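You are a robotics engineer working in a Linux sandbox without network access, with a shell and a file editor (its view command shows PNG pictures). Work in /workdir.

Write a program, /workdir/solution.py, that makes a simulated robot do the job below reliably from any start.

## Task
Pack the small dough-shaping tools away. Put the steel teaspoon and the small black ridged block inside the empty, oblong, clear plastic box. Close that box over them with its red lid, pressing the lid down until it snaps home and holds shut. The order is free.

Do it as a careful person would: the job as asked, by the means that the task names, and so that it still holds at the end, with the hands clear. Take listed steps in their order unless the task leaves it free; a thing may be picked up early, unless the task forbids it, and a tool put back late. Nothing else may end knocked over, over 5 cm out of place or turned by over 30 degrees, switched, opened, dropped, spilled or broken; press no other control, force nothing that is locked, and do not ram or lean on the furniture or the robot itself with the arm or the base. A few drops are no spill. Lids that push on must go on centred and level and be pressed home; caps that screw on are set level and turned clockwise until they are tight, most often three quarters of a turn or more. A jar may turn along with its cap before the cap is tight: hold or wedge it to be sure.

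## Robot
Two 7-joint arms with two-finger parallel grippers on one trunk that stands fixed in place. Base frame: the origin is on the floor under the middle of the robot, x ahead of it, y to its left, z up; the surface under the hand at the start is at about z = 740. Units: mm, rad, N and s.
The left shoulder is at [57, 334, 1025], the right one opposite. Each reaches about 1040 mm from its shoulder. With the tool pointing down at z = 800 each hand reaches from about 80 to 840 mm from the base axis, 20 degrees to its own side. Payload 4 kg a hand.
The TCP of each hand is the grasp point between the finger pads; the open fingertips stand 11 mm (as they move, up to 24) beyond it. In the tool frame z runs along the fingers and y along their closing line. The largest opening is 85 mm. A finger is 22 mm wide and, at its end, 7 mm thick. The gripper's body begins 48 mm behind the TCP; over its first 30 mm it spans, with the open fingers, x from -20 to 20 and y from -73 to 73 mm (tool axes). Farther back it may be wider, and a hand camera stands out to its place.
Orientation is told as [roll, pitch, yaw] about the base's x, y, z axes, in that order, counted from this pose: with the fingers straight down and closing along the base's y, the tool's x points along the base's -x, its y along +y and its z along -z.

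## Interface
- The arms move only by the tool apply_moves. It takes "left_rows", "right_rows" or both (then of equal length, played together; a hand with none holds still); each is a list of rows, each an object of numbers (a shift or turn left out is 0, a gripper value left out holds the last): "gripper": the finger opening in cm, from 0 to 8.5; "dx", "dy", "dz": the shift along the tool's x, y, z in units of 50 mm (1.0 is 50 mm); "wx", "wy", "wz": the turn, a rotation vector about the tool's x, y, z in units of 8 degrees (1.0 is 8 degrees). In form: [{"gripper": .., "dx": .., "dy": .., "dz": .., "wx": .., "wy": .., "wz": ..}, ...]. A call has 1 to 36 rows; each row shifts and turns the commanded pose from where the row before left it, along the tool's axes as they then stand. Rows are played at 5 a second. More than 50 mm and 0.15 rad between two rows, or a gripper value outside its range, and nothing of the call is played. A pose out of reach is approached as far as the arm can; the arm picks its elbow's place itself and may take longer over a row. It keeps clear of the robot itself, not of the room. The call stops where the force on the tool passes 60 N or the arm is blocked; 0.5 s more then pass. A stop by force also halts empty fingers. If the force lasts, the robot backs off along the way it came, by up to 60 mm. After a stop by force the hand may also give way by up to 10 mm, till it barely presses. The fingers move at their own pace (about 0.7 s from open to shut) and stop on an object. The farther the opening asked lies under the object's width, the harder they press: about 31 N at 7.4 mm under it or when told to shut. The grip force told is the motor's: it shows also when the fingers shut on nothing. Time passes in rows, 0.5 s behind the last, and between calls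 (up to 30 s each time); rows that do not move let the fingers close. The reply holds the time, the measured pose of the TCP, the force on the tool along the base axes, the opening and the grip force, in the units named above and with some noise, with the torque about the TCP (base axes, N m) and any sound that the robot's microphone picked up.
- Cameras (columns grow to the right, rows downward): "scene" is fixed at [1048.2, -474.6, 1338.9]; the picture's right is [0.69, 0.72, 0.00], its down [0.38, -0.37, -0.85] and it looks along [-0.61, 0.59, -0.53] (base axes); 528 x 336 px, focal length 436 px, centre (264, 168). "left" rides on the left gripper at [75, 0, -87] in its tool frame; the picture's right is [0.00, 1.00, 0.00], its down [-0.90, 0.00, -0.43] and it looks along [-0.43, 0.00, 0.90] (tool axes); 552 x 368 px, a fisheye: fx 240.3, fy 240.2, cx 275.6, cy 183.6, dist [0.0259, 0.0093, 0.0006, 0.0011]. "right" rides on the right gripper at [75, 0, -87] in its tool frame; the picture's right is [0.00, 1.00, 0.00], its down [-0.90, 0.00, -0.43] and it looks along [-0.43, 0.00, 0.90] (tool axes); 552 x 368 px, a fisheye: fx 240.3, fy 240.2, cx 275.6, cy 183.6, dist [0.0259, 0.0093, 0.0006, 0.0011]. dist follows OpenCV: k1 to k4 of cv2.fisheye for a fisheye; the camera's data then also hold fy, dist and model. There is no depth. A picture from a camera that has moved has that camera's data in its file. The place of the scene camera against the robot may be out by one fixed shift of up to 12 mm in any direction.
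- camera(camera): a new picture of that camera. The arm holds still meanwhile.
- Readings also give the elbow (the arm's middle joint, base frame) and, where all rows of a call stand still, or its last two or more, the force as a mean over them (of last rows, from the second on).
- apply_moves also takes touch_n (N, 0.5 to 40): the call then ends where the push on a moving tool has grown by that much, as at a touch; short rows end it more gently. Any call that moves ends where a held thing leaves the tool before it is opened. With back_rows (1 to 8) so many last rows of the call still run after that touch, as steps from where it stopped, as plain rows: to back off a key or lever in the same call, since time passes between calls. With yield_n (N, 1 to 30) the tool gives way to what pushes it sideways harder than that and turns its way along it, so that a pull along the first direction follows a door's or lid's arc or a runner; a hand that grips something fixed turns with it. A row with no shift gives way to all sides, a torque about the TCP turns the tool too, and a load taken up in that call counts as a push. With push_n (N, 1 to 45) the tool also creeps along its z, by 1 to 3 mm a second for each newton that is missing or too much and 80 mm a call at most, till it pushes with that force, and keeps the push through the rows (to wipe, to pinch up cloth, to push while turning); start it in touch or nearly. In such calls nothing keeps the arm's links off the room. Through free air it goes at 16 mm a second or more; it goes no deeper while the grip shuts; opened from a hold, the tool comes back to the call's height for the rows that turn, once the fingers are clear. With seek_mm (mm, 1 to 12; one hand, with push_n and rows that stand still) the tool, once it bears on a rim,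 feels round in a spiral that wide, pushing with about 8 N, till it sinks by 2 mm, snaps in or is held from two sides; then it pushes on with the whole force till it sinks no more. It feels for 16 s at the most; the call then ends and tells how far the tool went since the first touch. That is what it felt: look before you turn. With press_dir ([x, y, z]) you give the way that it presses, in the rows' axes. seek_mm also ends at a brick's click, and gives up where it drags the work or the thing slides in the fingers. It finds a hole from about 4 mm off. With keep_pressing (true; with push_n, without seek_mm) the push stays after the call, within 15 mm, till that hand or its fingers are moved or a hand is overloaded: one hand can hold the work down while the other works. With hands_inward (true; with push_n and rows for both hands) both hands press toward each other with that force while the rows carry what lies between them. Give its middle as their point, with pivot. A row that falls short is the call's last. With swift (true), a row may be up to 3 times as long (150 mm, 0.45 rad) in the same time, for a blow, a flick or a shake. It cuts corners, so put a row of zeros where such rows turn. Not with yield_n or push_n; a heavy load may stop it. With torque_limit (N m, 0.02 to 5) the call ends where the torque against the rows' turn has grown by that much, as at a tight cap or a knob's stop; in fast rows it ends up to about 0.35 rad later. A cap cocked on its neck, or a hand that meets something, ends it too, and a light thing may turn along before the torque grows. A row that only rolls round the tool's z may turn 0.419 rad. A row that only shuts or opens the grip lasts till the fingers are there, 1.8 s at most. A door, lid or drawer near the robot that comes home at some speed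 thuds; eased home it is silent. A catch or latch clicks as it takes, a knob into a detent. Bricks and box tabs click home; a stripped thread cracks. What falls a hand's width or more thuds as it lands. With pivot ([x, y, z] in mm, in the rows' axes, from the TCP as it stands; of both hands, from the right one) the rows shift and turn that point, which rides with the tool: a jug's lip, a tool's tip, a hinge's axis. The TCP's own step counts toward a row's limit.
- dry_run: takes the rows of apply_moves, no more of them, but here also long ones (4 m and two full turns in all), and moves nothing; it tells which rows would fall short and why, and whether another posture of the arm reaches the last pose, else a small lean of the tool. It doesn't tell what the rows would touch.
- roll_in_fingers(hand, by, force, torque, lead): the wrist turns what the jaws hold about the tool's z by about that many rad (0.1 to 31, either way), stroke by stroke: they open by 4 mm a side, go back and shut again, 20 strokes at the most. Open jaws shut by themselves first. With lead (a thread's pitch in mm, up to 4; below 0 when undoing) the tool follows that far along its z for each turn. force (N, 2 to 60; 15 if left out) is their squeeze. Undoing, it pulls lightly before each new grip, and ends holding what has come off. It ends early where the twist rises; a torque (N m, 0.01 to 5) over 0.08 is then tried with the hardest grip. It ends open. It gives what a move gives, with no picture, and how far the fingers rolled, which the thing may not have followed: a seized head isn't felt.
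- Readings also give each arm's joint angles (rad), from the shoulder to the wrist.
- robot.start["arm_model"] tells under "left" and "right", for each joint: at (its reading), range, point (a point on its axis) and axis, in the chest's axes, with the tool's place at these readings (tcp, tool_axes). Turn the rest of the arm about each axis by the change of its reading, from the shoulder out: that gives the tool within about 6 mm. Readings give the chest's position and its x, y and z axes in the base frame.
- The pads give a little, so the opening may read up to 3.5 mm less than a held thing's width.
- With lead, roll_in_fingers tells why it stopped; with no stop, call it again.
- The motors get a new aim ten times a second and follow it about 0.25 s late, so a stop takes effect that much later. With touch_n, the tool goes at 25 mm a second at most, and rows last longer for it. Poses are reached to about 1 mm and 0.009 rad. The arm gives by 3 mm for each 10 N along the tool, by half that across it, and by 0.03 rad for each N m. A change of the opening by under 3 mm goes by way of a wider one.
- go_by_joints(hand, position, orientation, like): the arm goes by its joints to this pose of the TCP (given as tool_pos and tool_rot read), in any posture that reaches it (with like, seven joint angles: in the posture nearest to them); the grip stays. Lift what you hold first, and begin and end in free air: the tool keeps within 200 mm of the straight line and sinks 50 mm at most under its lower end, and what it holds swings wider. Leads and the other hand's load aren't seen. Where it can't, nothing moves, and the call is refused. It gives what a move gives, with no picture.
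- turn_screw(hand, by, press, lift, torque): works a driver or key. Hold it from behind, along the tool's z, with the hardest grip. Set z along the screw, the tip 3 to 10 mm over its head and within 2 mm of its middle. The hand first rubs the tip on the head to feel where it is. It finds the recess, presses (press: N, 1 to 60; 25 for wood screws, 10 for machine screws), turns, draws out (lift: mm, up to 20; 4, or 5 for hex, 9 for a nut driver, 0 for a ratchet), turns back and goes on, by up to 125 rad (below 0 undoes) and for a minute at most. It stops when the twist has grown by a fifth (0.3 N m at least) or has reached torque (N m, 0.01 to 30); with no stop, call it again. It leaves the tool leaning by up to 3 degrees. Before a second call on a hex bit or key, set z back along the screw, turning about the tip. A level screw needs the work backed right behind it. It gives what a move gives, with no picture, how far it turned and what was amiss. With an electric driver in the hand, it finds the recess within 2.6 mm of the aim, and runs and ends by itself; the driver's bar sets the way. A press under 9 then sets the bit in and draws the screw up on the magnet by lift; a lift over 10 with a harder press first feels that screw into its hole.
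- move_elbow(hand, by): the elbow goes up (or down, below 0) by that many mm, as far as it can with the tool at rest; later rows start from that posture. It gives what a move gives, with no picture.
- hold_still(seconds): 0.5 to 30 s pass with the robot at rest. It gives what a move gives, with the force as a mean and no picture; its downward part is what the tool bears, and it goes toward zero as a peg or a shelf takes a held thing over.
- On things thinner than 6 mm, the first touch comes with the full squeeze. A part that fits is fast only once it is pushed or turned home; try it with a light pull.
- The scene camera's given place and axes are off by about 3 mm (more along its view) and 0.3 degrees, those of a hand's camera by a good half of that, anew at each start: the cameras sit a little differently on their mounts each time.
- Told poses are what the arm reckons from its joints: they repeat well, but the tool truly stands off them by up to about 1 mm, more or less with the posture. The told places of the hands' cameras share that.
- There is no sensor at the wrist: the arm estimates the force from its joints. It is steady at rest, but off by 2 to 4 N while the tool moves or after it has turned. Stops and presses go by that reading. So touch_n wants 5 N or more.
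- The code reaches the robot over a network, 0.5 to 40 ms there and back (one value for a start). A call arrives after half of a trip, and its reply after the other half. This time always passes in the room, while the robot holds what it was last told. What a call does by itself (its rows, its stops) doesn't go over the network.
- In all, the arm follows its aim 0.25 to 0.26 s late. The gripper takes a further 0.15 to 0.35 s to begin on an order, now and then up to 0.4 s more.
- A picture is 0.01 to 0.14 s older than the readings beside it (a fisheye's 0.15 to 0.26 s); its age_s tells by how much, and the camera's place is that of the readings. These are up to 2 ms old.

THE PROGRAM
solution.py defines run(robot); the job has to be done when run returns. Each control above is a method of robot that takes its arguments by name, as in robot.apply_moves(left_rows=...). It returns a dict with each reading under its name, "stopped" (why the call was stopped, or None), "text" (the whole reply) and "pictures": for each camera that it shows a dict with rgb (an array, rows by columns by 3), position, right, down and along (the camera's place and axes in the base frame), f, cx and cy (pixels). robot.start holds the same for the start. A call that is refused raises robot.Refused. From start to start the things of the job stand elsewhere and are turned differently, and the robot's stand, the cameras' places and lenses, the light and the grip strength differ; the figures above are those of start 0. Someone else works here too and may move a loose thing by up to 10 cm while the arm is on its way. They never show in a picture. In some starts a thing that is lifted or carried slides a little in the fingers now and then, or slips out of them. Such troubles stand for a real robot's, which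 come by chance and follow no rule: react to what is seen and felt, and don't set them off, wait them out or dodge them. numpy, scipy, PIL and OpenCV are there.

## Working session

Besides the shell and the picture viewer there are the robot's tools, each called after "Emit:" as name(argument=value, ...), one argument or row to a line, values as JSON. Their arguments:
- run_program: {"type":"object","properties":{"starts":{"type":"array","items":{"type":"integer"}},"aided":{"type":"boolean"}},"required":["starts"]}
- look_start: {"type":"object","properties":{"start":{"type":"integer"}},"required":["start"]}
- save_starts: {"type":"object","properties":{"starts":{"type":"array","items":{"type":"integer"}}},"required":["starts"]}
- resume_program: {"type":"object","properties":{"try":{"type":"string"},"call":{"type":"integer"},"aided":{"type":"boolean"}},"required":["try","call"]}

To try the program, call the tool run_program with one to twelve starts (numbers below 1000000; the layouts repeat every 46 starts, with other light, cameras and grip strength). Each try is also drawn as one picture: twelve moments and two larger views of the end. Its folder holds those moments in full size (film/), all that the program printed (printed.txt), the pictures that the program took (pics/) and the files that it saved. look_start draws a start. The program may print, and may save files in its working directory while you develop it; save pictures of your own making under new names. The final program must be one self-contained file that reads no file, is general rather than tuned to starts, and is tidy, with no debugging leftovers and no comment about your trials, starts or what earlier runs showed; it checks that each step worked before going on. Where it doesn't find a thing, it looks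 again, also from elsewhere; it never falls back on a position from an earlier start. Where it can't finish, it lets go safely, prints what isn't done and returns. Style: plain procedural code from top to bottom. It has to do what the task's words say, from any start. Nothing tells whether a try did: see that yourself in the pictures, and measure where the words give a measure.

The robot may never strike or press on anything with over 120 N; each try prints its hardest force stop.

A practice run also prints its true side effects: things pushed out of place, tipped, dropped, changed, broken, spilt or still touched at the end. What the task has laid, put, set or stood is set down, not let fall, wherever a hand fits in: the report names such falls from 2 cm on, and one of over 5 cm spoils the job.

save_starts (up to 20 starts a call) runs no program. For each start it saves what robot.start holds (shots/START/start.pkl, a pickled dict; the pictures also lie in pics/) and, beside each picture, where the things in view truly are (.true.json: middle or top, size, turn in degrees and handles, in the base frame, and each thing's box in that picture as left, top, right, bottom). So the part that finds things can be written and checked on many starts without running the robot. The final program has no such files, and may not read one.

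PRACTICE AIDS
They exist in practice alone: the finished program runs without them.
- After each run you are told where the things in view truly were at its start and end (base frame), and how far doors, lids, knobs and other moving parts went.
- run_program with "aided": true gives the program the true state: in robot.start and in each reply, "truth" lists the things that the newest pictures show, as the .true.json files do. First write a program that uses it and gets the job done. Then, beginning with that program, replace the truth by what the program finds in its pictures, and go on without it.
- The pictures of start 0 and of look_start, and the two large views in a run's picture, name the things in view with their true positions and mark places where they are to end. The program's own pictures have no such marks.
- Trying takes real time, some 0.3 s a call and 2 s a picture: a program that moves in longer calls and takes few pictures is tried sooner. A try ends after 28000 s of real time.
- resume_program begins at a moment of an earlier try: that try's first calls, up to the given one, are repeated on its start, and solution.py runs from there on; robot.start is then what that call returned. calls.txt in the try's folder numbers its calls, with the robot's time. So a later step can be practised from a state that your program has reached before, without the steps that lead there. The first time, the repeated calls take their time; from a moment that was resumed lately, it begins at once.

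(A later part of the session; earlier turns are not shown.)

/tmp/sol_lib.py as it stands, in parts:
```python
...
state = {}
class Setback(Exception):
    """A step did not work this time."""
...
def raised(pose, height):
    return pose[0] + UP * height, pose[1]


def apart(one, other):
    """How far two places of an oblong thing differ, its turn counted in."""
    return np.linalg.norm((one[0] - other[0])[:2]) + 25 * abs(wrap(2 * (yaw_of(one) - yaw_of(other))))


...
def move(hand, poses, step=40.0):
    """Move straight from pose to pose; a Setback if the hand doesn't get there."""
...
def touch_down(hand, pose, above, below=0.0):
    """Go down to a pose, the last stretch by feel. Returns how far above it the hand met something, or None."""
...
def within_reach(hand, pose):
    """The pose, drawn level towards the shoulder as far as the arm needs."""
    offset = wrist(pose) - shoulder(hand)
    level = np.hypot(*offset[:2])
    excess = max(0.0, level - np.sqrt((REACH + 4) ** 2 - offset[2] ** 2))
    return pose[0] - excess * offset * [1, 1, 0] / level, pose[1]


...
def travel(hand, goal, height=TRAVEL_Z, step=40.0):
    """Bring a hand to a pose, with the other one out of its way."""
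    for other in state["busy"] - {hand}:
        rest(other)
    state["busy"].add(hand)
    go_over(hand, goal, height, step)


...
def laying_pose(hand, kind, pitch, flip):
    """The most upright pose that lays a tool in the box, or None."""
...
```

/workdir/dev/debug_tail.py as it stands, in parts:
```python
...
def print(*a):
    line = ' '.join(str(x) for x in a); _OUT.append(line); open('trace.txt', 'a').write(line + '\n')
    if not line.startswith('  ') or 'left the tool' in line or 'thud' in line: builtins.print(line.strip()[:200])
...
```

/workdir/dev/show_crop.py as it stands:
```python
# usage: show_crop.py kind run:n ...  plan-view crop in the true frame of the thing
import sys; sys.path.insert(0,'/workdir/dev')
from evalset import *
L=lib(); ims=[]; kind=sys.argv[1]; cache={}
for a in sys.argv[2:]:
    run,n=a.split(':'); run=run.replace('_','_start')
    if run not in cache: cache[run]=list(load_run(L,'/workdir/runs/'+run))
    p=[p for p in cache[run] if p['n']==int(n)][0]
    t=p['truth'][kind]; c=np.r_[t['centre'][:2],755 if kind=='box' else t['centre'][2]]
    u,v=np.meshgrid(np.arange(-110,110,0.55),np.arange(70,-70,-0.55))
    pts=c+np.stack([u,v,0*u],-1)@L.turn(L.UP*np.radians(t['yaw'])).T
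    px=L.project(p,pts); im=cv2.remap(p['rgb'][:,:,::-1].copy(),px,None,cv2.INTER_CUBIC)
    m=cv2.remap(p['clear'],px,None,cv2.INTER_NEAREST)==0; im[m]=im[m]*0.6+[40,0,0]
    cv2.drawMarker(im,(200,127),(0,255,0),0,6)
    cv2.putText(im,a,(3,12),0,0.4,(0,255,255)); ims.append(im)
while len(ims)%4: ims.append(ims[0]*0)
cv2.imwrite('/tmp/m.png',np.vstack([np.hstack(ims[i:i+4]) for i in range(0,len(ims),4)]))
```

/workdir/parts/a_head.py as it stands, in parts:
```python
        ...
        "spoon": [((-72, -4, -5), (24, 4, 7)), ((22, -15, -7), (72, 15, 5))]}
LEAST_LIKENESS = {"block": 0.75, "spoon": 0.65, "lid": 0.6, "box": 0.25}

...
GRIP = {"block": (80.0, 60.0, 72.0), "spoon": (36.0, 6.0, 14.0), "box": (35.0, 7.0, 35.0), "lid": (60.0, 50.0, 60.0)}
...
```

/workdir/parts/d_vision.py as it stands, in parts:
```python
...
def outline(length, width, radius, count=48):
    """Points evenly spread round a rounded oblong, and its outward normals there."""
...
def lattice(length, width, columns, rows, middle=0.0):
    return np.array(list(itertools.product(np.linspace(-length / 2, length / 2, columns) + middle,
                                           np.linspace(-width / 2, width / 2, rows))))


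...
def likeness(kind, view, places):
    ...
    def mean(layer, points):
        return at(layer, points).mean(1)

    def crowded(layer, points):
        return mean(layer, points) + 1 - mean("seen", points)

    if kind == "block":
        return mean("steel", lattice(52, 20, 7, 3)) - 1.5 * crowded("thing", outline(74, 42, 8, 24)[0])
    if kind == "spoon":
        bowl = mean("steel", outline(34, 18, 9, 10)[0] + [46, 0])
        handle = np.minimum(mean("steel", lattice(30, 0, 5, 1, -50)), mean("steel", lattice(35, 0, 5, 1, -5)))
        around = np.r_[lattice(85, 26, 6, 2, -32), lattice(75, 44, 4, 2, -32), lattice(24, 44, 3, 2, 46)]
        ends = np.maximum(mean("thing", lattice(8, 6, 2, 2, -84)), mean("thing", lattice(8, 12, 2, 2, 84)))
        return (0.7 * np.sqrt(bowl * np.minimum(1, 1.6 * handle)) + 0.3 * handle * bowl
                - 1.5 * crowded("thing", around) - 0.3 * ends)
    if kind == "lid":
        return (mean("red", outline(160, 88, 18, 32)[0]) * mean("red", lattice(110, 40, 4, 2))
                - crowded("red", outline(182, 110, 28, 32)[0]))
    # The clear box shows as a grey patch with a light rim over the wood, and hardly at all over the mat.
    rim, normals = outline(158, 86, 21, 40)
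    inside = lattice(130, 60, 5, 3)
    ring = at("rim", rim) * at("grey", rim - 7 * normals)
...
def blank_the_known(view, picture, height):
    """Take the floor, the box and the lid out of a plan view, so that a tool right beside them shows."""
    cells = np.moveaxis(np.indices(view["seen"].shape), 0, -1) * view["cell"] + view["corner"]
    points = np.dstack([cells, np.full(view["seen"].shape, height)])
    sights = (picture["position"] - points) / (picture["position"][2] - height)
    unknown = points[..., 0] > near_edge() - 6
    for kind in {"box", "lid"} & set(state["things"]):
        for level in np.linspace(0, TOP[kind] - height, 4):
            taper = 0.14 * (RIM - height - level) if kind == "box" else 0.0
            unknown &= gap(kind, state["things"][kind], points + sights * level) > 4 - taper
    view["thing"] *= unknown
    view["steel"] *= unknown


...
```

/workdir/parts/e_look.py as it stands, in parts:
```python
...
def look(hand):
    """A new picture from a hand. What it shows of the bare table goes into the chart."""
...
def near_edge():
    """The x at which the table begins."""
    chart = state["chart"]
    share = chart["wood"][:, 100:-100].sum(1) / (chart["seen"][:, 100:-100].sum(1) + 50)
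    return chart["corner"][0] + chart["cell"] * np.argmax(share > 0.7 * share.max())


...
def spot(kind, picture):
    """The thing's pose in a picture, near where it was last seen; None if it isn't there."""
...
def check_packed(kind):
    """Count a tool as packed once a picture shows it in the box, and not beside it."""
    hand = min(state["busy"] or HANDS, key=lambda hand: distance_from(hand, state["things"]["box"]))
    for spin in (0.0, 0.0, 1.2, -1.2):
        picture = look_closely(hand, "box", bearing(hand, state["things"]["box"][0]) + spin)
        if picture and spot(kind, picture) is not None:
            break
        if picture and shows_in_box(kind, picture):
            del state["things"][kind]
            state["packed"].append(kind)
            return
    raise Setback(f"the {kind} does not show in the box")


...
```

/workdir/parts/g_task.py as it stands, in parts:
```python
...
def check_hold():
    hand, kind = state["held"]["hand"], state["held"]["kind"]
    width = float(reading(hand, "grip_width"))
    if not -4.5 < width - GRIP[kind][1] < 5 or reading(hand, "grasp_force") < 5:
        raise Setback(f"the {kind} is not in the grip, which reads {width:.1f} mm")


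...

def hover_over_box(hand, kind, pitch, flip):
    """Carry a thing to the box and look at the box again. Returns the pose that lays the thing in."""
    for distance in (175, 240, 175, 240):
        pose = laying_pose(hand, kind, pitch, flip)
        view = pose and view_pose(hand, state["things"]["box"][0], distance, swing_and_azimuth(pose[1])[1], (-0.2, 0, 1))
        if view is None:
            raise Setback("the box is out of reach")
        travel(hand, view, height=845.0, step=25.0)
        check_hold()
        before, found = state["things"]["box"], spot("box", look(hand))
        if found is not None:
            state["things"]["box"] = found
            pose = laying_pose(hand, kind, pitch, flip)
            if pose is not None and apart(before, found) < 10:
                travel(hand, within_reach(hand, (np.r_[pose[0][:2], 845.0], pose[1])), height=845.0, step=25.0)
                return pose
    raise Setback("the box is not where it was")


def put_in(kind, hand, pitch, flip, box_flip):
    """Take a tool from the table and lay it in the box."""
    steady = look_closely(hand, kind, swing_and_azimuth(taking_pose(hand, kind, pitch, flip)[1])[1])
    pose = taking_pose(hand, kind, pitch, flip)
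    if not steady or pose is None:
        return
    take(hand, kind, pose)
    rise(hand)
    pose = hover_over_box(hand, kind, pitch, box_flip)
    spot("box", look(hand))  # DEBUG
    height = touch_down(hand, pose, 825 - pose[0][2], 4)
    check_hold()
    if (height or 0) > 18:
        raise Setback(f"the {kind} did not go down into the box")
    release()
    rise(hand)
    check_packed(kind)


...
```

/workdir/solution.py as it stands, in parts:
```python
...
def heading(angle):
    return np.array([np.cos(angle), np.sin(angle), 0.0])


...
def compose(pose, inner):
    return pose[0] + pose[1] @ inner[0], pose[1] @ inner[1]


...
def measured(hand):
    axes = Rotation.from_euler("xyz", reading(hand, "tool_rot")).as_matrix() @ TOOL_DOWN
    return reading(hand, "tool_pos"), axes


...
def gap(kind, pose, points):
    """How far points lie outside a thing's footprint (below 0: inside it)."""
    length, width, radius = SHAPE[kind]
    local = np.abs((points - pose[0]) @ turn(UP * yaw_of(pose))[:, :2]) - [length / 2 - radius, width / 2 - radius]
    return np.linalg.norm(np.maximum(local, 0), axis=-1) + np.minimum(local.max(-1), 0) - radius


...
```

View /tmp/m.png

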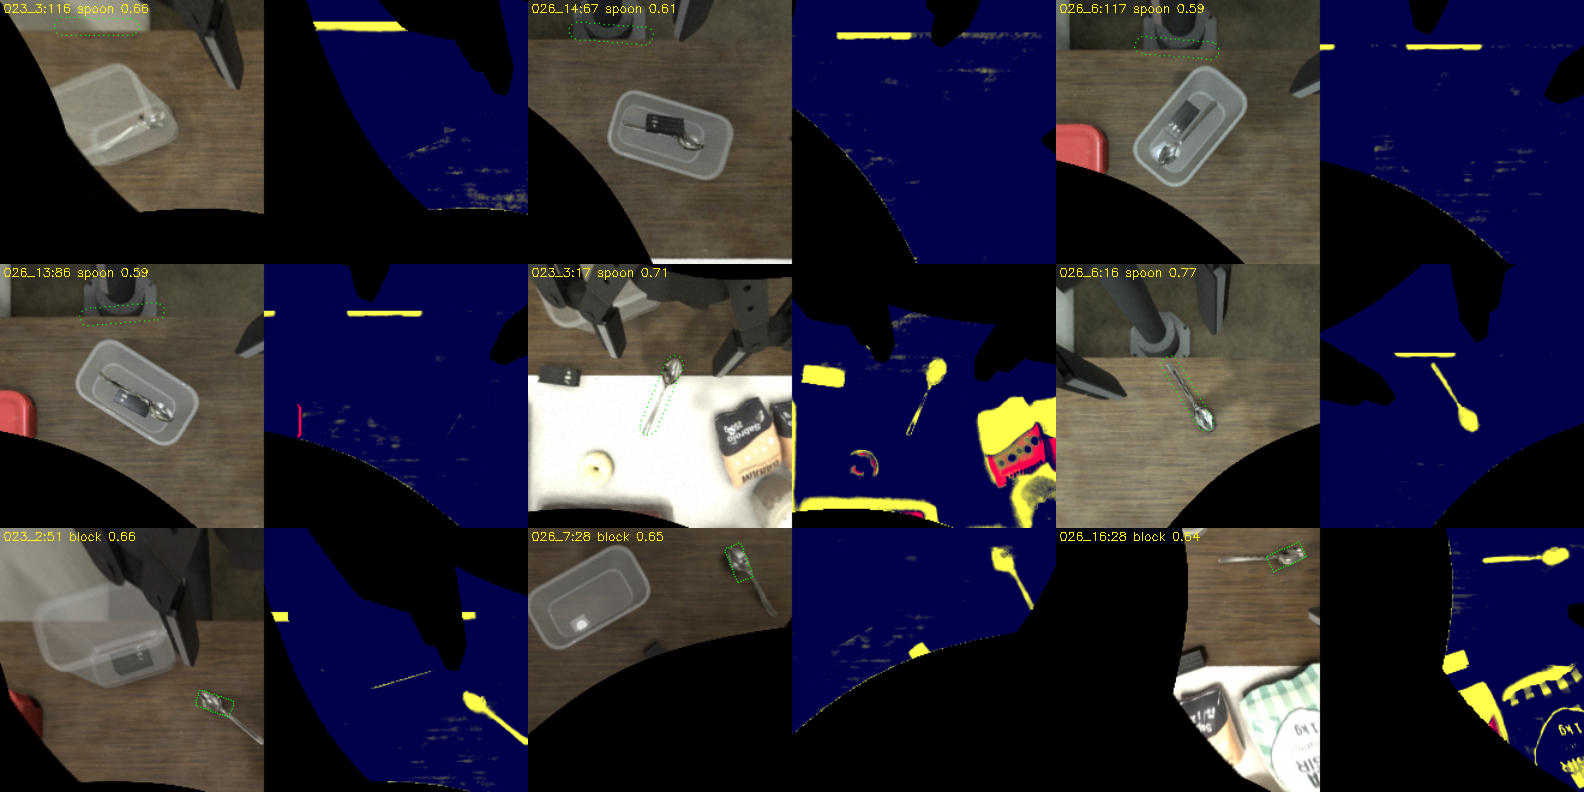

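```bash
cd /workdir && python - <<'EOF'
p='parts/d_vision.py'; s=open(p).read()
s=s.replace("near_edge() - 6\n","near_edge() + 4\n")
open(p,'w').write(s)
p='parts/g_task.py'; s=open(p).read()
a=s.index('def hover_over_box'); b=s.index('def put_in')
s=s[:a]+'''def hover_over_box(hand, kind, pitch, flip):
    """Carry a tool over the box and look at the box again. Returns the pose that lays the tool in."""
    for height in (845.0, 845.0, 900.0, 845.0):
        pose = laying_pose(hand, kind, pitch, flip)
        if pose is None:
            raise Setback("the box is out of reach")
        travel(hand, within_reach(hand, (np.r_[pose[0][:2], height], pose[1])), height=845.0, step=25.0)
        check_hold()
        before, found = state["things"]["box"], spot("box", look(hand))
        if found is not None:
            state["things"]["box"] = found
            pose = laying_pose(hand, kind, pitch, flip)
            if pose is not None and apart(before, found) < 12:
                return pose
    raise Setback("the box is not where it was")


'''+s[b:]
s=s.replace('''    spot("box", look(hand))  # DEBUG
''','')
s=s.replace('''    height = touch_down(hand, pose, 825 - pose[0][2], 4)
''','''    move(hand, [within_reach(hand, raised(pose, 840 - pose[0][2]))], step=15.0)
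    height = touch_down(hand, pose, 825 - pose[0][2], 4)
''')
open(p,'w').write(s)
p='parts/e_look.py'; s=open(p).read()
s=s.replace("for spin in (0.0, 0.0, 1.2, -1.2):","for spin in (0.0, 1.2, -1.2, 0.0):")
open(p,'w').write(s)
EOF
python dev/t_tool.py '02[2-6]'; sed -n '/^def put_in/,/^def pack_tools/p' parts/g_task.py; grep -h "touch_down" runs/02[36]_*/trace.txt | awk '$3!="None" && ($7<8 && $7>1 || $7>55) {printf "%.1f/%s/%s ",$3,$5,$7}'
```

```text
block 206 false top: 023_2:51 0.66 [-109.  112.  -37.] | 026_7:28 0.65 [  50. -203.  -16.] | 026_16:28 0.64 [211. 109.   5.] | 026_16:16 0.64 [139.  86.   1.] | 026_7:34 0.63 [  50. -206.   16.]
  close low: 023_3:67 0.87 [ 2.  1. -5.] | 022_3:60 0.87 [ 2.  3. -6.] | 023_3:46 0.87 [ 1.  2. -4.] | 023_3:103 0.87 [ 2.  2. -5.] | 026_6:63 0.89 [-0. -0. -4.] | 026_6:32 0.89 [-1. -1. -4.]
  n 52 mean [ 0.2  0.  -1.2] sd [1.3 1.3 2.8] max [3.  2.9 6. ]
spoon 200 false top: 023_3:116 0.41 [ 38. 173. -36.] | 026_11:16 0.40 [-18.  -3.  -0.] | 026_8:32 0.32 [ 16.   4. 178.] | 026_7:16 0.27 [-18.   7.  -3.] | 022_25:29 0.23 [27. -2. -3.]
  close low: 022_3:17 0.69 [ 3. -0.  2.] | 023_3:17 0.71 [ 2. -2.  1.] | 026_13:69 0.85 [1. 3. 1.] | 022_25:47 0.87 [2. 2. 1.] | 026_5:35 0.87 [ 3. -0.  0.] | 026_8:34 0.88 [ 2.  1. -0.]
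  n 39 mean [2.1 0.1 0.1] sd [1.4 1.3 1.2] max [5.3 3.4 2.6]
def put_in(kind, hand, pitch, flip, box_flip):
    """Take a tool from the table and lay it in the box."""
    steady = look_closely(hand, kind, swing_and_azimuth(taking_pose(hand, kind, pitch, flip)[1])[1])
    pose = taking_pose(hand, kind, pitch, flip)
    if not steady or pose is None:
        return
    take(hand, kind, pose)
    rise(hand)
    pose = hover_over_box(hand, kind, pitch, box_flip)
    move(hand, [within_reach(hand, raised(pose, 840 - pose[0][2]))], step=15.0)
    height = touch_down(hand, pose, 825 - pose[0][2], 4)
    check_hold()
    if (height or 0) > 18:
        raise Setback(f"the {kind} did not go down into the box")
    release()
    rise(hand)
    check_packed(kind)


def pack_tools():
0.8/767.9/60.5 -0.1/766.0/61.2 5.6/783.1/59.9 -1.4/763.1/60.1 -3.0/780.9/6.2 -2.2/765.3/61.6 3.0/780.5/60.0 5.0/782.5/59.9 0.7/778.2/60.1 -0.3/778.8/60.5 0.5/766.6/61.2 21.5/810.0/2.8 6.8/774.3/2.8 0.1/777.6/61.2 -2.1/764.0/60.1 1.8/785.7/6.2 1.7/766.2/60.1 -0.5/778.6/60.8 
```

```bash
cd /workdir && python - <<'EOF'
p='parts/d_vision.py'; s=open(p).read()
old=s[s.index('        bowl = mean("steel"'):s.index('        return (0.7 * np.sqrt')]
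new='''        bowl = mean("steel", outline(34, 18, 9, 10)[0] + [48, 0])
        handle = np.minimum(mean("steel", lattice(30, 0, 5, 1, -48)), mean("steel", lattice(35, 0, 5, 1, -3)))
        around = np.r_[lattice(85, 26, 6, 2, -30), lattice(75, 44, 4, 2, -30), lattice(24, 44, 3, 2, 48)]
        ends = np.maximum(mean("thing", lattice(8, 6, 2, 2, -82)), mean("thing", lattice(8, 12, 2, 2, 86)))
'''
s=s.replace(old,new); open(p,'w').write(s)
p='parts/a_head.py'; s=open(p).read()
s=s.replace('"spoon": 0.65','"spoon": 0.55'); open(p,'w').write(s)
EOF
cat > dev/faults.py <<'EOF'


# ================================================================ FAULT INJECTION (practice only)
_FAULTS = os_faults = FAULTLIST
_rng = None; _F = {}
_run2 = run
def run(robot):
    global _rng
    _rng = np.random.default_rng(int(robot.start['pictures']['scene']['rgb'][::7, ::7].sum()) + SEED)
    _F.update(name=_FAULTS[_rng.integers(len(_FAULTS))], left=1, u=_rng.random())
    _run2(robot)
def _offset(kind, lo, hi):
    a, d = _rng.uniform(0, 2*np.pi), _rng.uniform(lo, hi)
    v = heading(a) * d; p = state['things'][kind]
    state['things'][kind] = p[0] + v, p[1]
    _F['left'] -= 1; print(f"FAULT #{state['robot'].n} {_F['name']}: {kind} believed off by {v @ p[1]} (own axes)")
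_play = play
def play(hand, rows, **o):
    h = state['held']
    if _F['left'] and h and _F['name'].startswith('drop ' + h['kind']) and len(rows) > 1 and measured(hand)[0][2] > 785:
        goal = state['aim'][hand]; now = measured(hand)
        d = [gap('box', state['things']['box'], compose((now[0] + (goal[0]-now[0])*s, goal[1] if s > .5 else now[1]), h['in hand'])[0]) for s in np.linspace(0, 1, len(rows))]
        limit = {'near': -30 + 80*_F['u'], 'far': 60 + 150*_F['u']}[_F['name'].split()[2]]
        hit = [i for i, v in enumerate(d) if v < limit]
        if hit:
            i = max(0, hit[0] - 1); rows = [dict(r) for r in rows]; rows[i]['gripper'] = min(8.5, GRIP[h['kind']][1]/10 + 2.5)
            _F['left'] -= 1; print(f"FAULT #{state['robot'].n} {_F['name']} at gap {d[hit[0]]:.0f}")
            _play(hand, rows[:i+3], **o); _play(hand, [{}]*3); _play(hand, [{'gripper': 0}])
            state['aim'][hand] = measured(hand)
            return 'the held thing left the tool (injected)'
    return _play(hand, rows, **o)
_hover = hover_over_box
def hover_over_box(hand, kind, pitch, flip):
    pose = _hover(hand, kind, pitch, flip)
    if _F['left'] and _F['name'] == 'box off ' + kind:
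        before = state['things']['box'][0]; _offset('box', 25, 100)
        return pose[0] + state['things']['box'][0] - before, pose[1]
    return pose
_past = look_past_lid
def look_past_lid(hand, direction):
    _past(hand, direction)
    if _F['left'] and _F['name'] == 'box off lid': _offset('box', 15, 100)
    if _F['left'] and _F['name'] == 'box nudged lid': _offset('box', 5, 14)
_take_lid = take_lid
def take_lid(hand):
    if _F['left'] and _F['name'] == 'lid off': _offset('lid', 10, 70)
    return _take_lid(hand)
_take = take
def take(hand, kind, pose):
    if _F['left'] and _F['name'] == kind + ' off':
        before = state['things'][kind][0]; _offset(kind, 12, 50); pose = pose[0] + state['things'][kind][0] - before, pose[1]
    return _take(hand, kind, pose)
EOF
cat > build.sh <<'EOF'
#!/bin/bash
# ./build.sh | ./build.sh debug | ./build.sh debug "['drop lid near']" SEED
cd /workdir; cat parts/*.py > solution.py
[ "$1" = debug ] && cat dev/debug_tail.py >> solution.py
[ -n "$2" ] && sed "s/os_faults = FAULTLIST/$2/; s/+ SEED/+ ${3:-0}/" dev/faults.py >> solution.py
python -c "import ast;ast.parse(open('/workdir/solution.py').read())" && wc -l solution.py
EOF
./build.sh debug "['drop lid near','drop lid far','box off lid','box nudged lid','lid off']" 1
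```

```text
1318 solution.py
```

Emit:
run_program(
  starts=[18,19,20,21,22,23,24,26,27,28,29,46],
  aided=true,
)

```text
start 18: the program ran to its end; ended at 282 s after 164 calls; force stops 0; side effects: none; picture: runs/027_start18/film.png
truly, at the start (base frame, mm): teaspoon middle [828.0, 80.0, 747.0], turned 166.0 degrees; food box top [708.0, -54.0, 744.0], turned 14.0 degrees; small ridged block middle [634.0, 69.0, 746.0], turned 160.0 degrees; food box middle [708.0, -54.0, 770.0], turned 14.0 degrees; lid middle [730.0, -270.0, 753.0], turned -90.0 degrees
truly, at the end (base frame, mm): teaspoon middle [723.0, -54.0, 757.0], turned -169.0 degrees; food box top [723.0, -53.0, 744.0], turned 11.0 degrees; small ridged block middle [728.0, -49.0, 750.0], turned -168.0 degrees; food box middle [723.0, -53.0, 770.0], turned 11.0 degrees; lid middle [723.0, -53.0, 799.0], turned 11.0 degrees
FAULT #73 box nudged lid: box believed off by [  1.9 -10.9   0. ] (own axes)
While shutting the box: the lid did not snap
END clock 282.1 calls 164 cpu 22

start 19: the program ran to its end; ended at 260 s after 150 calls; force stops 0; side effects: none; picture: runs/027_start19/film.png
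truly, at the start (base frame, mm): teaspoon middle [566.0, 372.0, 747.0], turned -160.0 degrees; food box top [590.0, 139.0, 744.0], turned 1.0 degrees; small ridged block middle [974.0, 88.0, 746.0], turned -74.0 degrees; food box middle [590.0, 139.0, 770.0], turned 1.0 degrees; lid middle [680.0, -220.0, 753.0], turned -90.0 degrees
truly, at the end (base frame, mm): teaspoon middle [598.0, 144.0, 751.0], turned -180.0 degrees; food box top [598.0, 143.0, 744.0], turned 0.0 degrees; small ridged block middle [599.0, 129.0, 756.0], turned -169.0 degrees; food box middle [598.0, 143.0, 770.0], turned 0.0 degrees; lid middle [598.0, 143.0, 799.0], turned 0.0 degrees
While putting the spoon and the block in the box: the spoon is not in the grip, which reads 0.0 mm
FAULT #91 lid off: lid believed off by [ -8.7 -47.8  -0.5] (own axes)
While shutting the box: the lid is not in the grip, which reads 0.0 mm
END clock 259.9 calls 150 cpu 21

start 20: the program ran to its end; ended at 247 s after 140 calls; force stops 0; side effects: none; picture: runs/027_start20/film.png
truly, at the start (base frame, mm): teaspoon middle [751.0, 420.0, 747.0], turned 163.0 degrees; food box top [692.0, 14.0, 744.0], turned 108.0 degrees; small ridged block middle [701.0, 279.0, 746.0], turned 153.0 degrees; food box middle [692.0, 14.0, 770.0], turned 108.0 degrees; lid middle [730.0, -220.0, 753.0], turned -90.0 degrees
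truly, at the end (base frame, mm): food box top [685.0, 27.0, 744.0], turned 108.0 degrees; food box middle [685.0, 27.0, 770.0], turned 108.0 degrees
FAULT #59 lid off: lid believed off by [-53.   29.5  -2.9] (own axes)
While shutting the box: the right hand stopped short: out of reach
END clock 247.3 calls 140 cpu 21

start 21: the program ran to its end; ended at 460 s after 318 calls; force stops 0; side effects: food box was pushed out of place; picture: runs/027_start21/film.png
truly, at the start (base frame, mm): teaspoon middle [653.0, 341.0, 747.0], turned 18.0 degrees; food box top [581.0, 190.0, 744.0], turned -83.0 degrees; small ridged block middle [800.0, 251.0, 746.0], turned 36.0 degrees; food box middle [581.0, 190.0, 770.0], turned -83.0 degrees; lid middle [680.0, -170.0, 753.0], turned -90.0 degrees
truly, at the end (base frame, mm): teaspoon middle [499.0, 194.0, 757.0], turned -87.0 degrees; food box top [497.0, 195.0, 744.0], turned -85.0 degrees; small ridged block middle [498.0, 201.0, 750.0], turned 94.0 degrees; food box middle [497.0, 195.0, 770.0], turned -85.0 degrees; lid middle [574.0, 174.0, 778.0], turned 85.0 degrees
FAULT #71 drop lid near at gap -23
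While shutting the box: the right hand stopped short: the held thing left the tool (injected)
While shutting the box: the fingertips missed the lid
While shutting the box: the fingertips missed the lid
While shutting the box: the fingertips missed the lid
While shutting the box: the fingertips missed the lid
While shutting the box: the fingertips missed the lid
While shutting the box: the fingertips missed the lid
While shutting the box: the fingertips missed the lid
While shutting the box: the fingertips missed the lid
While shutting the box: the fingertips missed the lid
While shutting the box: the fingertips missed the lid
While shutting the box: the fingertips missed the lid
While shutting the box: the fingertips missed the lid
While shutting the box: the fingertips missed the lid
While shutting the box: the fingertips missed the lid
While shutting the box: the fingertips missed the lid
Not done: shutting the box
END clock 460.3 calls 318 cpu 51

start 22: the program ran to its end; ended at 285 s after 170 calls; force stops 0; side effects: none; picture: runs/027_start22/film.png
truly, at the start (base frame, mm): teaspoon middle [612.0, 430.0, 747.0], turned -170.0 degrees; food box top [724.0, 184.0, 744.0], turned -123.0 degrees; small ridged block middle [915.0, 266.0, 746.0], turned 85.0 degrees; food box middle [724.0, 184.0, 770.0], turned -123.0 degrees
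truly, at the end (base frame, mm): teaspoon middle [728.0, 189.0, 751.0], turned -123.0 degrees; small ridged block middle [740.0, 181.0, 757.0], turned 66.0 degrees; food box middle [727.0, 190.0, 770.0], turned -122.0 degrees; lid middle [727.0, 190.0, 799.0], turned 58.0 degrees
FAULT #96 lid off: lid believed off by [  2.5 -25.8   0.1] (own axes)
While shutting the box: the lid is not in the grip, which reads 0.0 mm
END clock 284.9 calls 170 cpu 22

start 23: the program ran to its end; ended at 477 s after 291 calls; force stops 0; side effects: none; picture: runs/027_start23/film.png
truly, at the start (base frame, mm): teaspoon middle [856.0, 371.0, 747.0], turned -25.0 degrees; food box top [685.0, 305.0, 744.0], turned 53.0 degrees; small ridged block middle [705.0, 466.0, 746.0], turned -138.0 degrees; food box middle [685.0, 305.0, 770.0], turned 53.0 degrees
truly, at the end (base frame, mm): food box middle [683.0, 309.0, 770.0], turned 53.0 degrees; lid middle [683.0, 309.0, 799.0], turned 53.0 degrees
While putting the spoon and the block in the box: the fingers landed on the block
While putting the spoon and the block in the box: the box is not where it was
While putting the spoon and the block in the box: the box is not where it was
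While putting the spoon and the block in the box: the box is not where it was
FAULT #198 drop lid near at gap -26
While shutting the box: the left hand stopped short: the held thing left the tool (injected)
While shutting the box: the lid did not snap
END clock 477.1 calls 291 cpu 30

start 24: the program ran to its end; ended at 351 s after 202 calls; force stops 0; side effects: none; picture: runs/027_start24/film.png
truly, at the start (base frame, mm): teaspoon middle [738.0, 289.0, 747.0], turned 172.0 degrees; food box top [742.0, 95.0, 744.0], turned -92.0 degrees; small ridged block middle [649.0, 105.0, 746.0], turned -72.0 degrees; food box middle [742.0, 95.0, 770.0], turned -92.0 degrees; lid middle [680.0, -220.0, 753.0], turned -90.0 degrees
truly, at the end (base frame, mm): teaspoon middle [772.0, 89.0, 757.0], turned 77.0 degrees; food box top [771.0, 89.0, 744.0], turned -101.0 degrees; food box middle [771.0, 89.0, 770.0], turned -101.0 degrees
FAULT #84 box off lid: box believed off by [-81.3  50.3   0. ] (own axes)
While shutting the box: no hand can bring the lid to the box
While shutting the box: the fingertips missed the lid
END clock 350.9 calls 202 cpu 32

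start 26: the program ran to its end; ended at 314 s after 182 calls; force stops 0; side effects: none; picture: runs/027_start26/film.png
truly, at the start (base frame, mm): teaspoon middle [628.0, 314.0, 747.0], turned 120.0 degrees; food box top [781.0, 137.0, 744.0], turned 56.0 degrees; small ridged block middle [719.0, 417.0, 746.0], turned -103.0 degrees; food box middle [781.0, 137.0, 770.0], turned 56.0 degrees
truly, at the end (base frame, mm): teaspoon middle [773.0, 140.0, 757.0], turned -119.0 degrees; food box middle [773.0, 138.0, 770.0], turned 57.0 degrees; lid middle [773.0, 138.0, 799.0], turned 57.0 degrees
#40 t=76.8 left stop=row 5 (left hand): the held thing left the tool [] F=[2.5, 0.2, -3.0] w=0.0
While putting the spoon and the block in the box: the spoon is not in the grip, which reads 0.0 mm
FAULT #109 lid off: lid believed off by [ -5.1 -12.   -0.3] (own axes)
While shutting the box: the lid is not in the grip, which reads 0.0 mm
END clock 314.1 calls 182 cpu 30

start 27: the program ran to its end; ended at 507 s after 334 calls; force stops 0; side effects: food box was pushed out of place; picture: runs/027_start27/film.png
truly, at the start (base frame, mm): teaspoon middle [843.0, 165.0, 747.0], turned 44.0 degrees; food box top [710.0, -54.0, 744.0], turned 167.0 degrees; small ridged block middle [865.0, 281.0, 746.0], turned 126.0 degrees; food box middle [710.0, -54.0, 770.0], turned 167.0 degrees
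truly, at the end (base frame, mm): teaspoon middle [749.0, -4.0, 751.0], turned -14.0 degrees; food box top [748.0, -4.0, 744.0], turned 166.0 degrees; small ridged block middle [754.0, -25.0, 756.0], turned -14.0 degrees; food box middle [748.0, -4.0, 770.0], turned 166.0 degrees; lid middle [702.0, -70.0, 778.0], turned -24.0 degrees
While putting the spoon and the block in the box: the fingertips missed the block
FAULT #123 drop lid near at gap 28
While shutting the box: the right hand stopped short: the held thing left the tool (injected)
While shutting the box: the fingers landed on the box
While shutting the box: the fingertips missed the lid
While shutting the box: the fingertips missed the lid
While shutting the box: the fingers landed on the box
While shutting the box: the fingertips missed the lid
While shutting the box: the fingertips missed the lid
While shutting the box: the fingertips missed the lid
While shutting the box: the fingertips missed the lid
While shutting the box: the fingertips missed the lid
While shutting the box: the fingertips missed the lid
While shutting the box: the fingertips missed the lid
While shutting the box: the fingertips missed the lid
While shutting the box: the fingertips missed the lid
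While shutting the box: the fingertips missed the lid
Not done: shutting the box
END clock 506.7 calls 334 cpu 45

start 28: the program ran to its end; ended at 303 s after 181 calls; force stops 0; side effects: none; picture: runs/027_start28/film.png
truly, at the start (base frame, mm): teaspoon middle [684.0, 324.0, 747.0], turned -172.0 degrees; food box top [709.0, 134.0, 744.0], turned 154.0 degrees; small ridged block middle [819.0, 420.0, 746.0], turned -145.0 degrees; food box middle [709.0, 134.0, 770.0], turned 154.0 degrees; lid middle [780.0, -270.0, 753.0], turned -90.0 degrees
truly, at the end (base frame, mm): teaspoon middle [718.0, 133.0, 757.0], turned 154.0 degrees; food box top [718.0, 131.0, 744.0], turned 153.0 degrees; small ridged block middle [728.0, 139.0, 750.0], turned -27.0 degrees; food box middle [718.0, 131.0, 770.0], turned 153.0 degrees; lid middle [718.0, 131.0, 799.0], turned -26.0 degrees
FAULT #86 box nudged lid: box believed off by [ 8.4 10.9  0. ] (own axes)
While shutting the box: the lid did not snap
END clock 302.9 calls 181 cpu 20

start 29: the program ran to its end; ended at 350 s after 202 calls; force stops 0; side effects: none; picture: runs/027_start29/film.png
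truly, at the start (base frame, mm): teaspoon middle [736.0, 141.0, 747.0], turned -51.0 degrees; food box top [866.0, -52.0, 744.0], turned 179.0 degrees; small ridged block middle [849.0, 108.0, 746.0], turned 42.0 degrees; food box middle [866.0, -52.0, 770.0], turned 179.0 degrees
truly, at the end (base frame, mm): teaspoon middle [879.0, -60.0, 751.0], turned 0.0 degrees; food box top [878.0, -60.0, 744.0], turned -179.0 degrees; small ridged block middle [872.0, -74.0, 756.0], turned -10.0 degrees; food box middle [878.0, -60.0, 770.0], turned -179.0 degrees
FAULT #98 box nudged lid: box believed off by [ 4.6 -8.4  0. ] (own axes)
While shutting the box: the lid did not snap
END clock 350.2 calls 202 cpu 24

start 46: the program ran to its end; ended at 246 s after 139 calls; force stops 0; side effects: none; picture: runs/027_start46/film.png
truly, at the start (base frame, mm): teaspoon middle [714.0, 323.0, 747.0], turned -166.0 degrees; food box top [695.0, 55.0, 744.0], turned 147.0 degrees; small ridged block middle [591.0, 205.0, 746.0], turned 74.0 degrees; food box middle [695.0, 55.0, 770.0], turned 147.0 degrees; lid middle [680.0, -220.0, 753.0], turned -90.0 degrees
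truly, at the end (base frame, mm): teaspoon middle [696.0, 49.0, 757.0], turned 148.0 degrees; food box top [700.0, 53.0, 744.0], turned 147.0 degrees; small ridged block middle [701.0, 47.0, 750.0], turned 149.0 degrees; food box middle [700.0, 53.0, 770.0], turned 147.0 degrees; lid middle [700.0, 53.0, 799.0], turned -33.0 degrees
While putting the spoon and the block in the box: the block is not in the grip, which reads 0.0 mm
FAULT #79 lid off: lid believed off by [-36.1  40.7  -2. ] (own axes)
While shutting the box: the lid is not in the grip, which reads 0.0 mm
END clock 245.6 calls 139 cpu 24
```

```bash
cd /workdir; cut -c1-150 runs/027_start23/trace.txt | sed -n 6,42p; echo; grep -A14 FAULT runs/027_start21/trace.txt | cut -c1-150; echo; grep -A12 FAULT runs/027_start27/trace.txt | cut -c1-150;  echo; grep -A32 FAULT runs/027_start24/trace.txt | cut -c1-170; echo; grep -A6 FAULT runs/027_start20/trace.txt | cut -c1-170
```

```text
  #15 plan block ('left', 0.0, 1, 1)
  #17 spot block at [704.9 468.2 747. ] yaw 44 err [-0.1  2.2] 2.4 truez 746.0 tilt 0
      #21 t=51.7 left stop=row 7 (left hand): TOUCH [] F=[0.9, 0.5, 1.2] w=80.4
  #21 touch_down 4.780772785440149 z 765.3 w 80.4
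While putting the spoon and the block in the box: the fingers landed on the block
  #25 spot lid at [ 732.2 -171.   753. ] yaw -90 err [ 2.2 -1. ] 0.1 truez 753.0 tilt 3
  #29 spot box at [686.8 306.5 801. ] yaw 53 err [1.8 1.5] -0.2 truez 770.0 tilt 0
  #31 spot block at [748.2 505.5 747. ] yaw 35 err [1.2 1.5] -3.8 truez 746.0 tilt 0
  #33 spot spoon at [856.3 372.2 747. ] yaw -27 err [0.3 1.2] -1.8 truez 747.0 tilt 0
  #33 plan block ('left', 0.0, 1, 1)
  #35 spot block at [746.8 506.5 747. ] yaw 38 err [-0.2  2.5] -1.3 truez 746.0 tilt 0
  #39 touch_down None z 759.1 w 80.4
  #40 grip left block 60.4
  #43 spot box at [686.3 304.2 801. ] yaw 53 err [ 1.3 -0.8] -0.3 truez 770.0 tilt 0
      #46 t=89.7 left stop=row 17 (left hand): TOUCH [] F=[-0.1, 0.7, 1.6] w=60.4
  #46 touch_down -1.2192272145598508 z 763.3 w 60.4
  #51 spot box at [687.  306.3 801. ] yaw 53 err [2.  1.3] -0.3 truez 770.0 tilt 0
  #51 spot block None (true [688.0, 302.0, 750.0])
  #51 in box block True
  #51 plan spoon ('left', 0.35, 0, 0)
  #53 spot spoon at [856.  373.7 747. ] yaw -24 err [-0.   2.7] 0.8 truez 747.0 tilt 0
  #57 touch_down None z 768.6 w 35.9
  #58 grip left spoon 6.8
  #61 spot box at [693.  317.4 801. ] yaw 53 err [ 8.  12.4] -0.2 truez 770.0 tilt 0
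  #63 spot box None (true [685.0, 305.0, 770.0])
  #65 spot box at [709.1 339.2 801. ] yaw 53 err [24.1 34.2] 0.1 truez 770.0 tilt 0
  #67 spot box None (true [685.0, 305.0, 770.0])
While putting the spoon and the block in the box: the box is not where it was
  #71 touch_down None z 768.9 w 6.8
  #76 spot lid at [ 733.  -170.7  753. ] yaw -90 err [ 3.  -0.7] 0.1 truez 753.0 tilt 3
  #80 spot box at [686.7 306.5 801. ] yaw 53 err [1.7 1.5] -0.2 truez 770.0 tilt 0
  #82 spot spoon at [858.4 373.8 747. ] yaw -25 err [1.4 1.8] -0.4 truez 747.0 tilt 0
  #82 plan spoon ('left', 0.35, 0, 0)
  #84 spot spoon at [859.7 373.7 747. ] yaw -24 err [2.7 1.7] 0.9 truez 747.0 tilt 0
  #88 touch_down None z 769.2 w 35.9
  #89 grip left spoon 6.5
  #92 spot box at [695.3 320.4 801. ] yaw 53 err [10.3 15.4] -0.4 truez 770.0 tilt 0

FAULT #71 drop lid near at gap -23
While shutting the box: the right hand stopped short: the held thing left the tool (injected)
  #78 spot lid at [663.4 159.7 753. ] yaw -98 err [3.4 0.7] -179.8 truez 778.0 tilt 40
  #80 spot box at [584.2 192.  801. ] yaw 97 err [3.2 1. ] 0.2 truez 770.0 tilt 0
  #80 rearrange ['lid'] ('lid', array([30.,  0.,  0.]))
  #82 spot lid None (true [660.0, 159.0, 778.0])
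  #84 spot lid at [662.7 156.4 753. ] yaw -98 err [ 2.7 -2.6] -179.8 truez 778.0 tilt 40
  #84 rearrange ['lid'] ('lid', array([30.,  0.,  0.]))
      #88 t=158.3 left stop=row 5 (left hand): TOUCH [] F=[0.1, 0.2, 0.1] w=40.3
  #88 touch_down 20.358289027025762 z 801.5 w 40.3
While shutting the box: the fingertips missed the lid
  #92 spot lid None (true [655.0, 161.0, 778.0])
  #94 spot lid None (true [655.0, 161.0, 778.0])
  #96 spot lid at [650.1 159.8 753. ] yaw -95 err [-4.9 -1.2] 179.5 truez 778.0 tilt 40
  #98 spot box at [580.4 189.9 801. ] yaw 96 err [3.4 0.9] -0.1 truez 770.0 tilt 0

FAULT #123 drop lid near at gap 28
While shutting the box: the right hand stopped short: the held thing left the tool (injected)
  #130 spot lid None (true [675.0, -126.0, 778.0])
  #132 spot lid None (true [675.0, -126.0, 778.0])
  #134 spot lid None (true [675.0, -126.0, 778.0])
  #147 survey lid at [ 679.8 -119.8  753. ] yaw 161 err [4.8 6.2] 179.6 truez 778.0 tilt 40
  #147 edge 606.0
  #150 spot box at [708.  -53.1 801. ] yaw 167 err [-0.   0.9] 0.1 truez 770.0 tilt 0
  #150 rearrange ['lid'] ('box', array([ 0., 60.,  0.]))
  #152 spot box at [707.5 -53.  801. ] yaw 167 err [-0.5  1. ] 0.2 truez 770.0 tilt 0
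  #152 rearrange ['lid'] ('box', array([ 0., 60.,  0.]))
      #156 t=265.5 right stop=row 3 (right hand): TOUCH [] F=[0.3, 0.6, 2.8] w=35.2
  #156 touch_down 23.43479313532407 z 824.4 w 35.2

FAULT #84 box off lid: box believed off by [-81.3  50.3   0. ] (own axes)
  #86 in hand [90.5 -0.6 12.7] [ 0.7  0.3 -0.5] F [2.3 0.3 0. ] dz 1.0 lid z 886.3 lid at [689.2  49.8 886.3] yaw -92 err [-0.8  1.8] -0.3 truez 889.0 tilt 22
  #90 in hand [90.6 -0.6 12.6] [ 1.3  0.1 -0.5] F [-0.3  1.8 18.2] dz 15.9 lid z 816.6 lid at [693.3  14.6 816.6] yaw -92 err [-0.7  2.6] 0.1 truez 819.0 tilt 1
      #92 t=162.9 left stop=row 3 (left hand): TOUCH [] F=[-1.3, 1.3, 0.3] w=50.0
  #92 touch_down 16.624295293620435 z 828.9 w 50.0
  #93 in hand [90.5 -0.6 12.6] [ 1.1  0.2 -0.4] F [-1.3  1.3  0.3] dz 0.0 lid z 817.3 lid at [694.6  14.5 817.3] yaw -92 err [-0.4  2.5] 0.0 truez 819.0 tilt 2
  #99 spot lid at [686.5  17.8 753. ] yaw -87 err [-2.5  5.8] 0.2 truez 788.0 tilt 36
While shutting the box: no hand can bring the lid to the box
  #101 spot lid at [686.9  15.4 753. ] yaw -87 err [-2.1  3.4] 0.2 truez 788.0 tilt 36
  #103 spot box at [745.7  78.1 801. ] yaw 88 err [-1.3  1.1] -0.6 truez 770.0 tilt 0
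  #103 rearrange ['lid'] ('lid', array([-60.,   0.,   0.]))
  #105 spot lid at [686.6  16.5 753. ] yaw -87 err [-2.4  4.5] 0.2 truez 788.0 tilt 36
  #105 rearrange ['lid'] ('lid', array([-60.,   0.,   0.]))
      #110 t=192.2 right stop=row 3 (right hand): TOUCH [] F=[-1.4, -0.2, 0.6] w=40.3
  #110 touch_down 20.51950260337162 z 800.8 w 40.3
While shutting the box: the fingertips missed the lid
  #114 spot lid None (true [691.0, 14.0, 778.0])
  #116 spot lid at [690.9  15.7 753. ] yaw 97 err [-0.1  1.7] 179.7 truez 778.0 tilt 40
  #118 spot box at [769.6  73.8 801. ] yaw 80 err [-1.4  0.8] 0.2 truez 770.0 tilt 0
  #118 rearrange ['lid'] ('box', array([-15., 210.,   0.]))
  #120 spot box at [770.6  74.5 801. ] yaw 80 err [-0.4  1.5] 0.2 truez 770.0 tilt 0
  #120 rearrange ['lid'] ('box', array([-15., 210.,   0.]))
  #124 touch_down None z 800.0 w 35.1
  #125 grip left box 7.0
  #131 spot box at [755.4 285.8 801. ] yaw 79 err [-1.6  0.8] -0.4 truez 770.0 tilt 0
  #131 shifted box [-15. 210.   0.] box shift [-15.3 211.3   0. ]
  #131 rearrange ['lid'] ('lid', array([-45.,  30.,   0.]))
  #133 spot lid at [689.2  28.7 753. ] yaw -71 err [-1.8  2.7] -0.5 truez 753.0 tilt 3
  #133 rearrange ['lid'] ('box', array([ 0., 15.,  0.]))
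  #137 touch_down None z 799.3 w 35.1
  #138 grip left box 7.0
  #144 spot box at [755.3 301.4 801. ] yaw 78 err [-1.7  1.4] 0.0 truez 770.0 tilt 0
  #144 shifted box [ 0. 15.  0.] box shift [-15.3 227.    0. ]

FAULT #59 lid off: lid believed off by [-53.   29.5  -2.9] (own axes)
While shutting the box: the right hand stopped short: out of reach
  #67 spot lid at [ 728.1 -220.6  753. ] yaw -90 err [-1.9 -0.6] -0.3 truez 753.0 tilt 3
  #70 spot box at [695.7  16.8 801. ] yaw 109 err [1.7 0.8] 0.1 truez 770.0 tilt 0
  #70 rearrange ['lid'] ('box', array([-45.,  30.,   0.]))
  #72 spot box at [695.2  16.2 801. ] yaw 109 err [1.2 0.2] -0.0 truez 770.0 tilt 0
  #72 rearrange ['lid'] ('box', array([-45.,  30.,   0.]))
```

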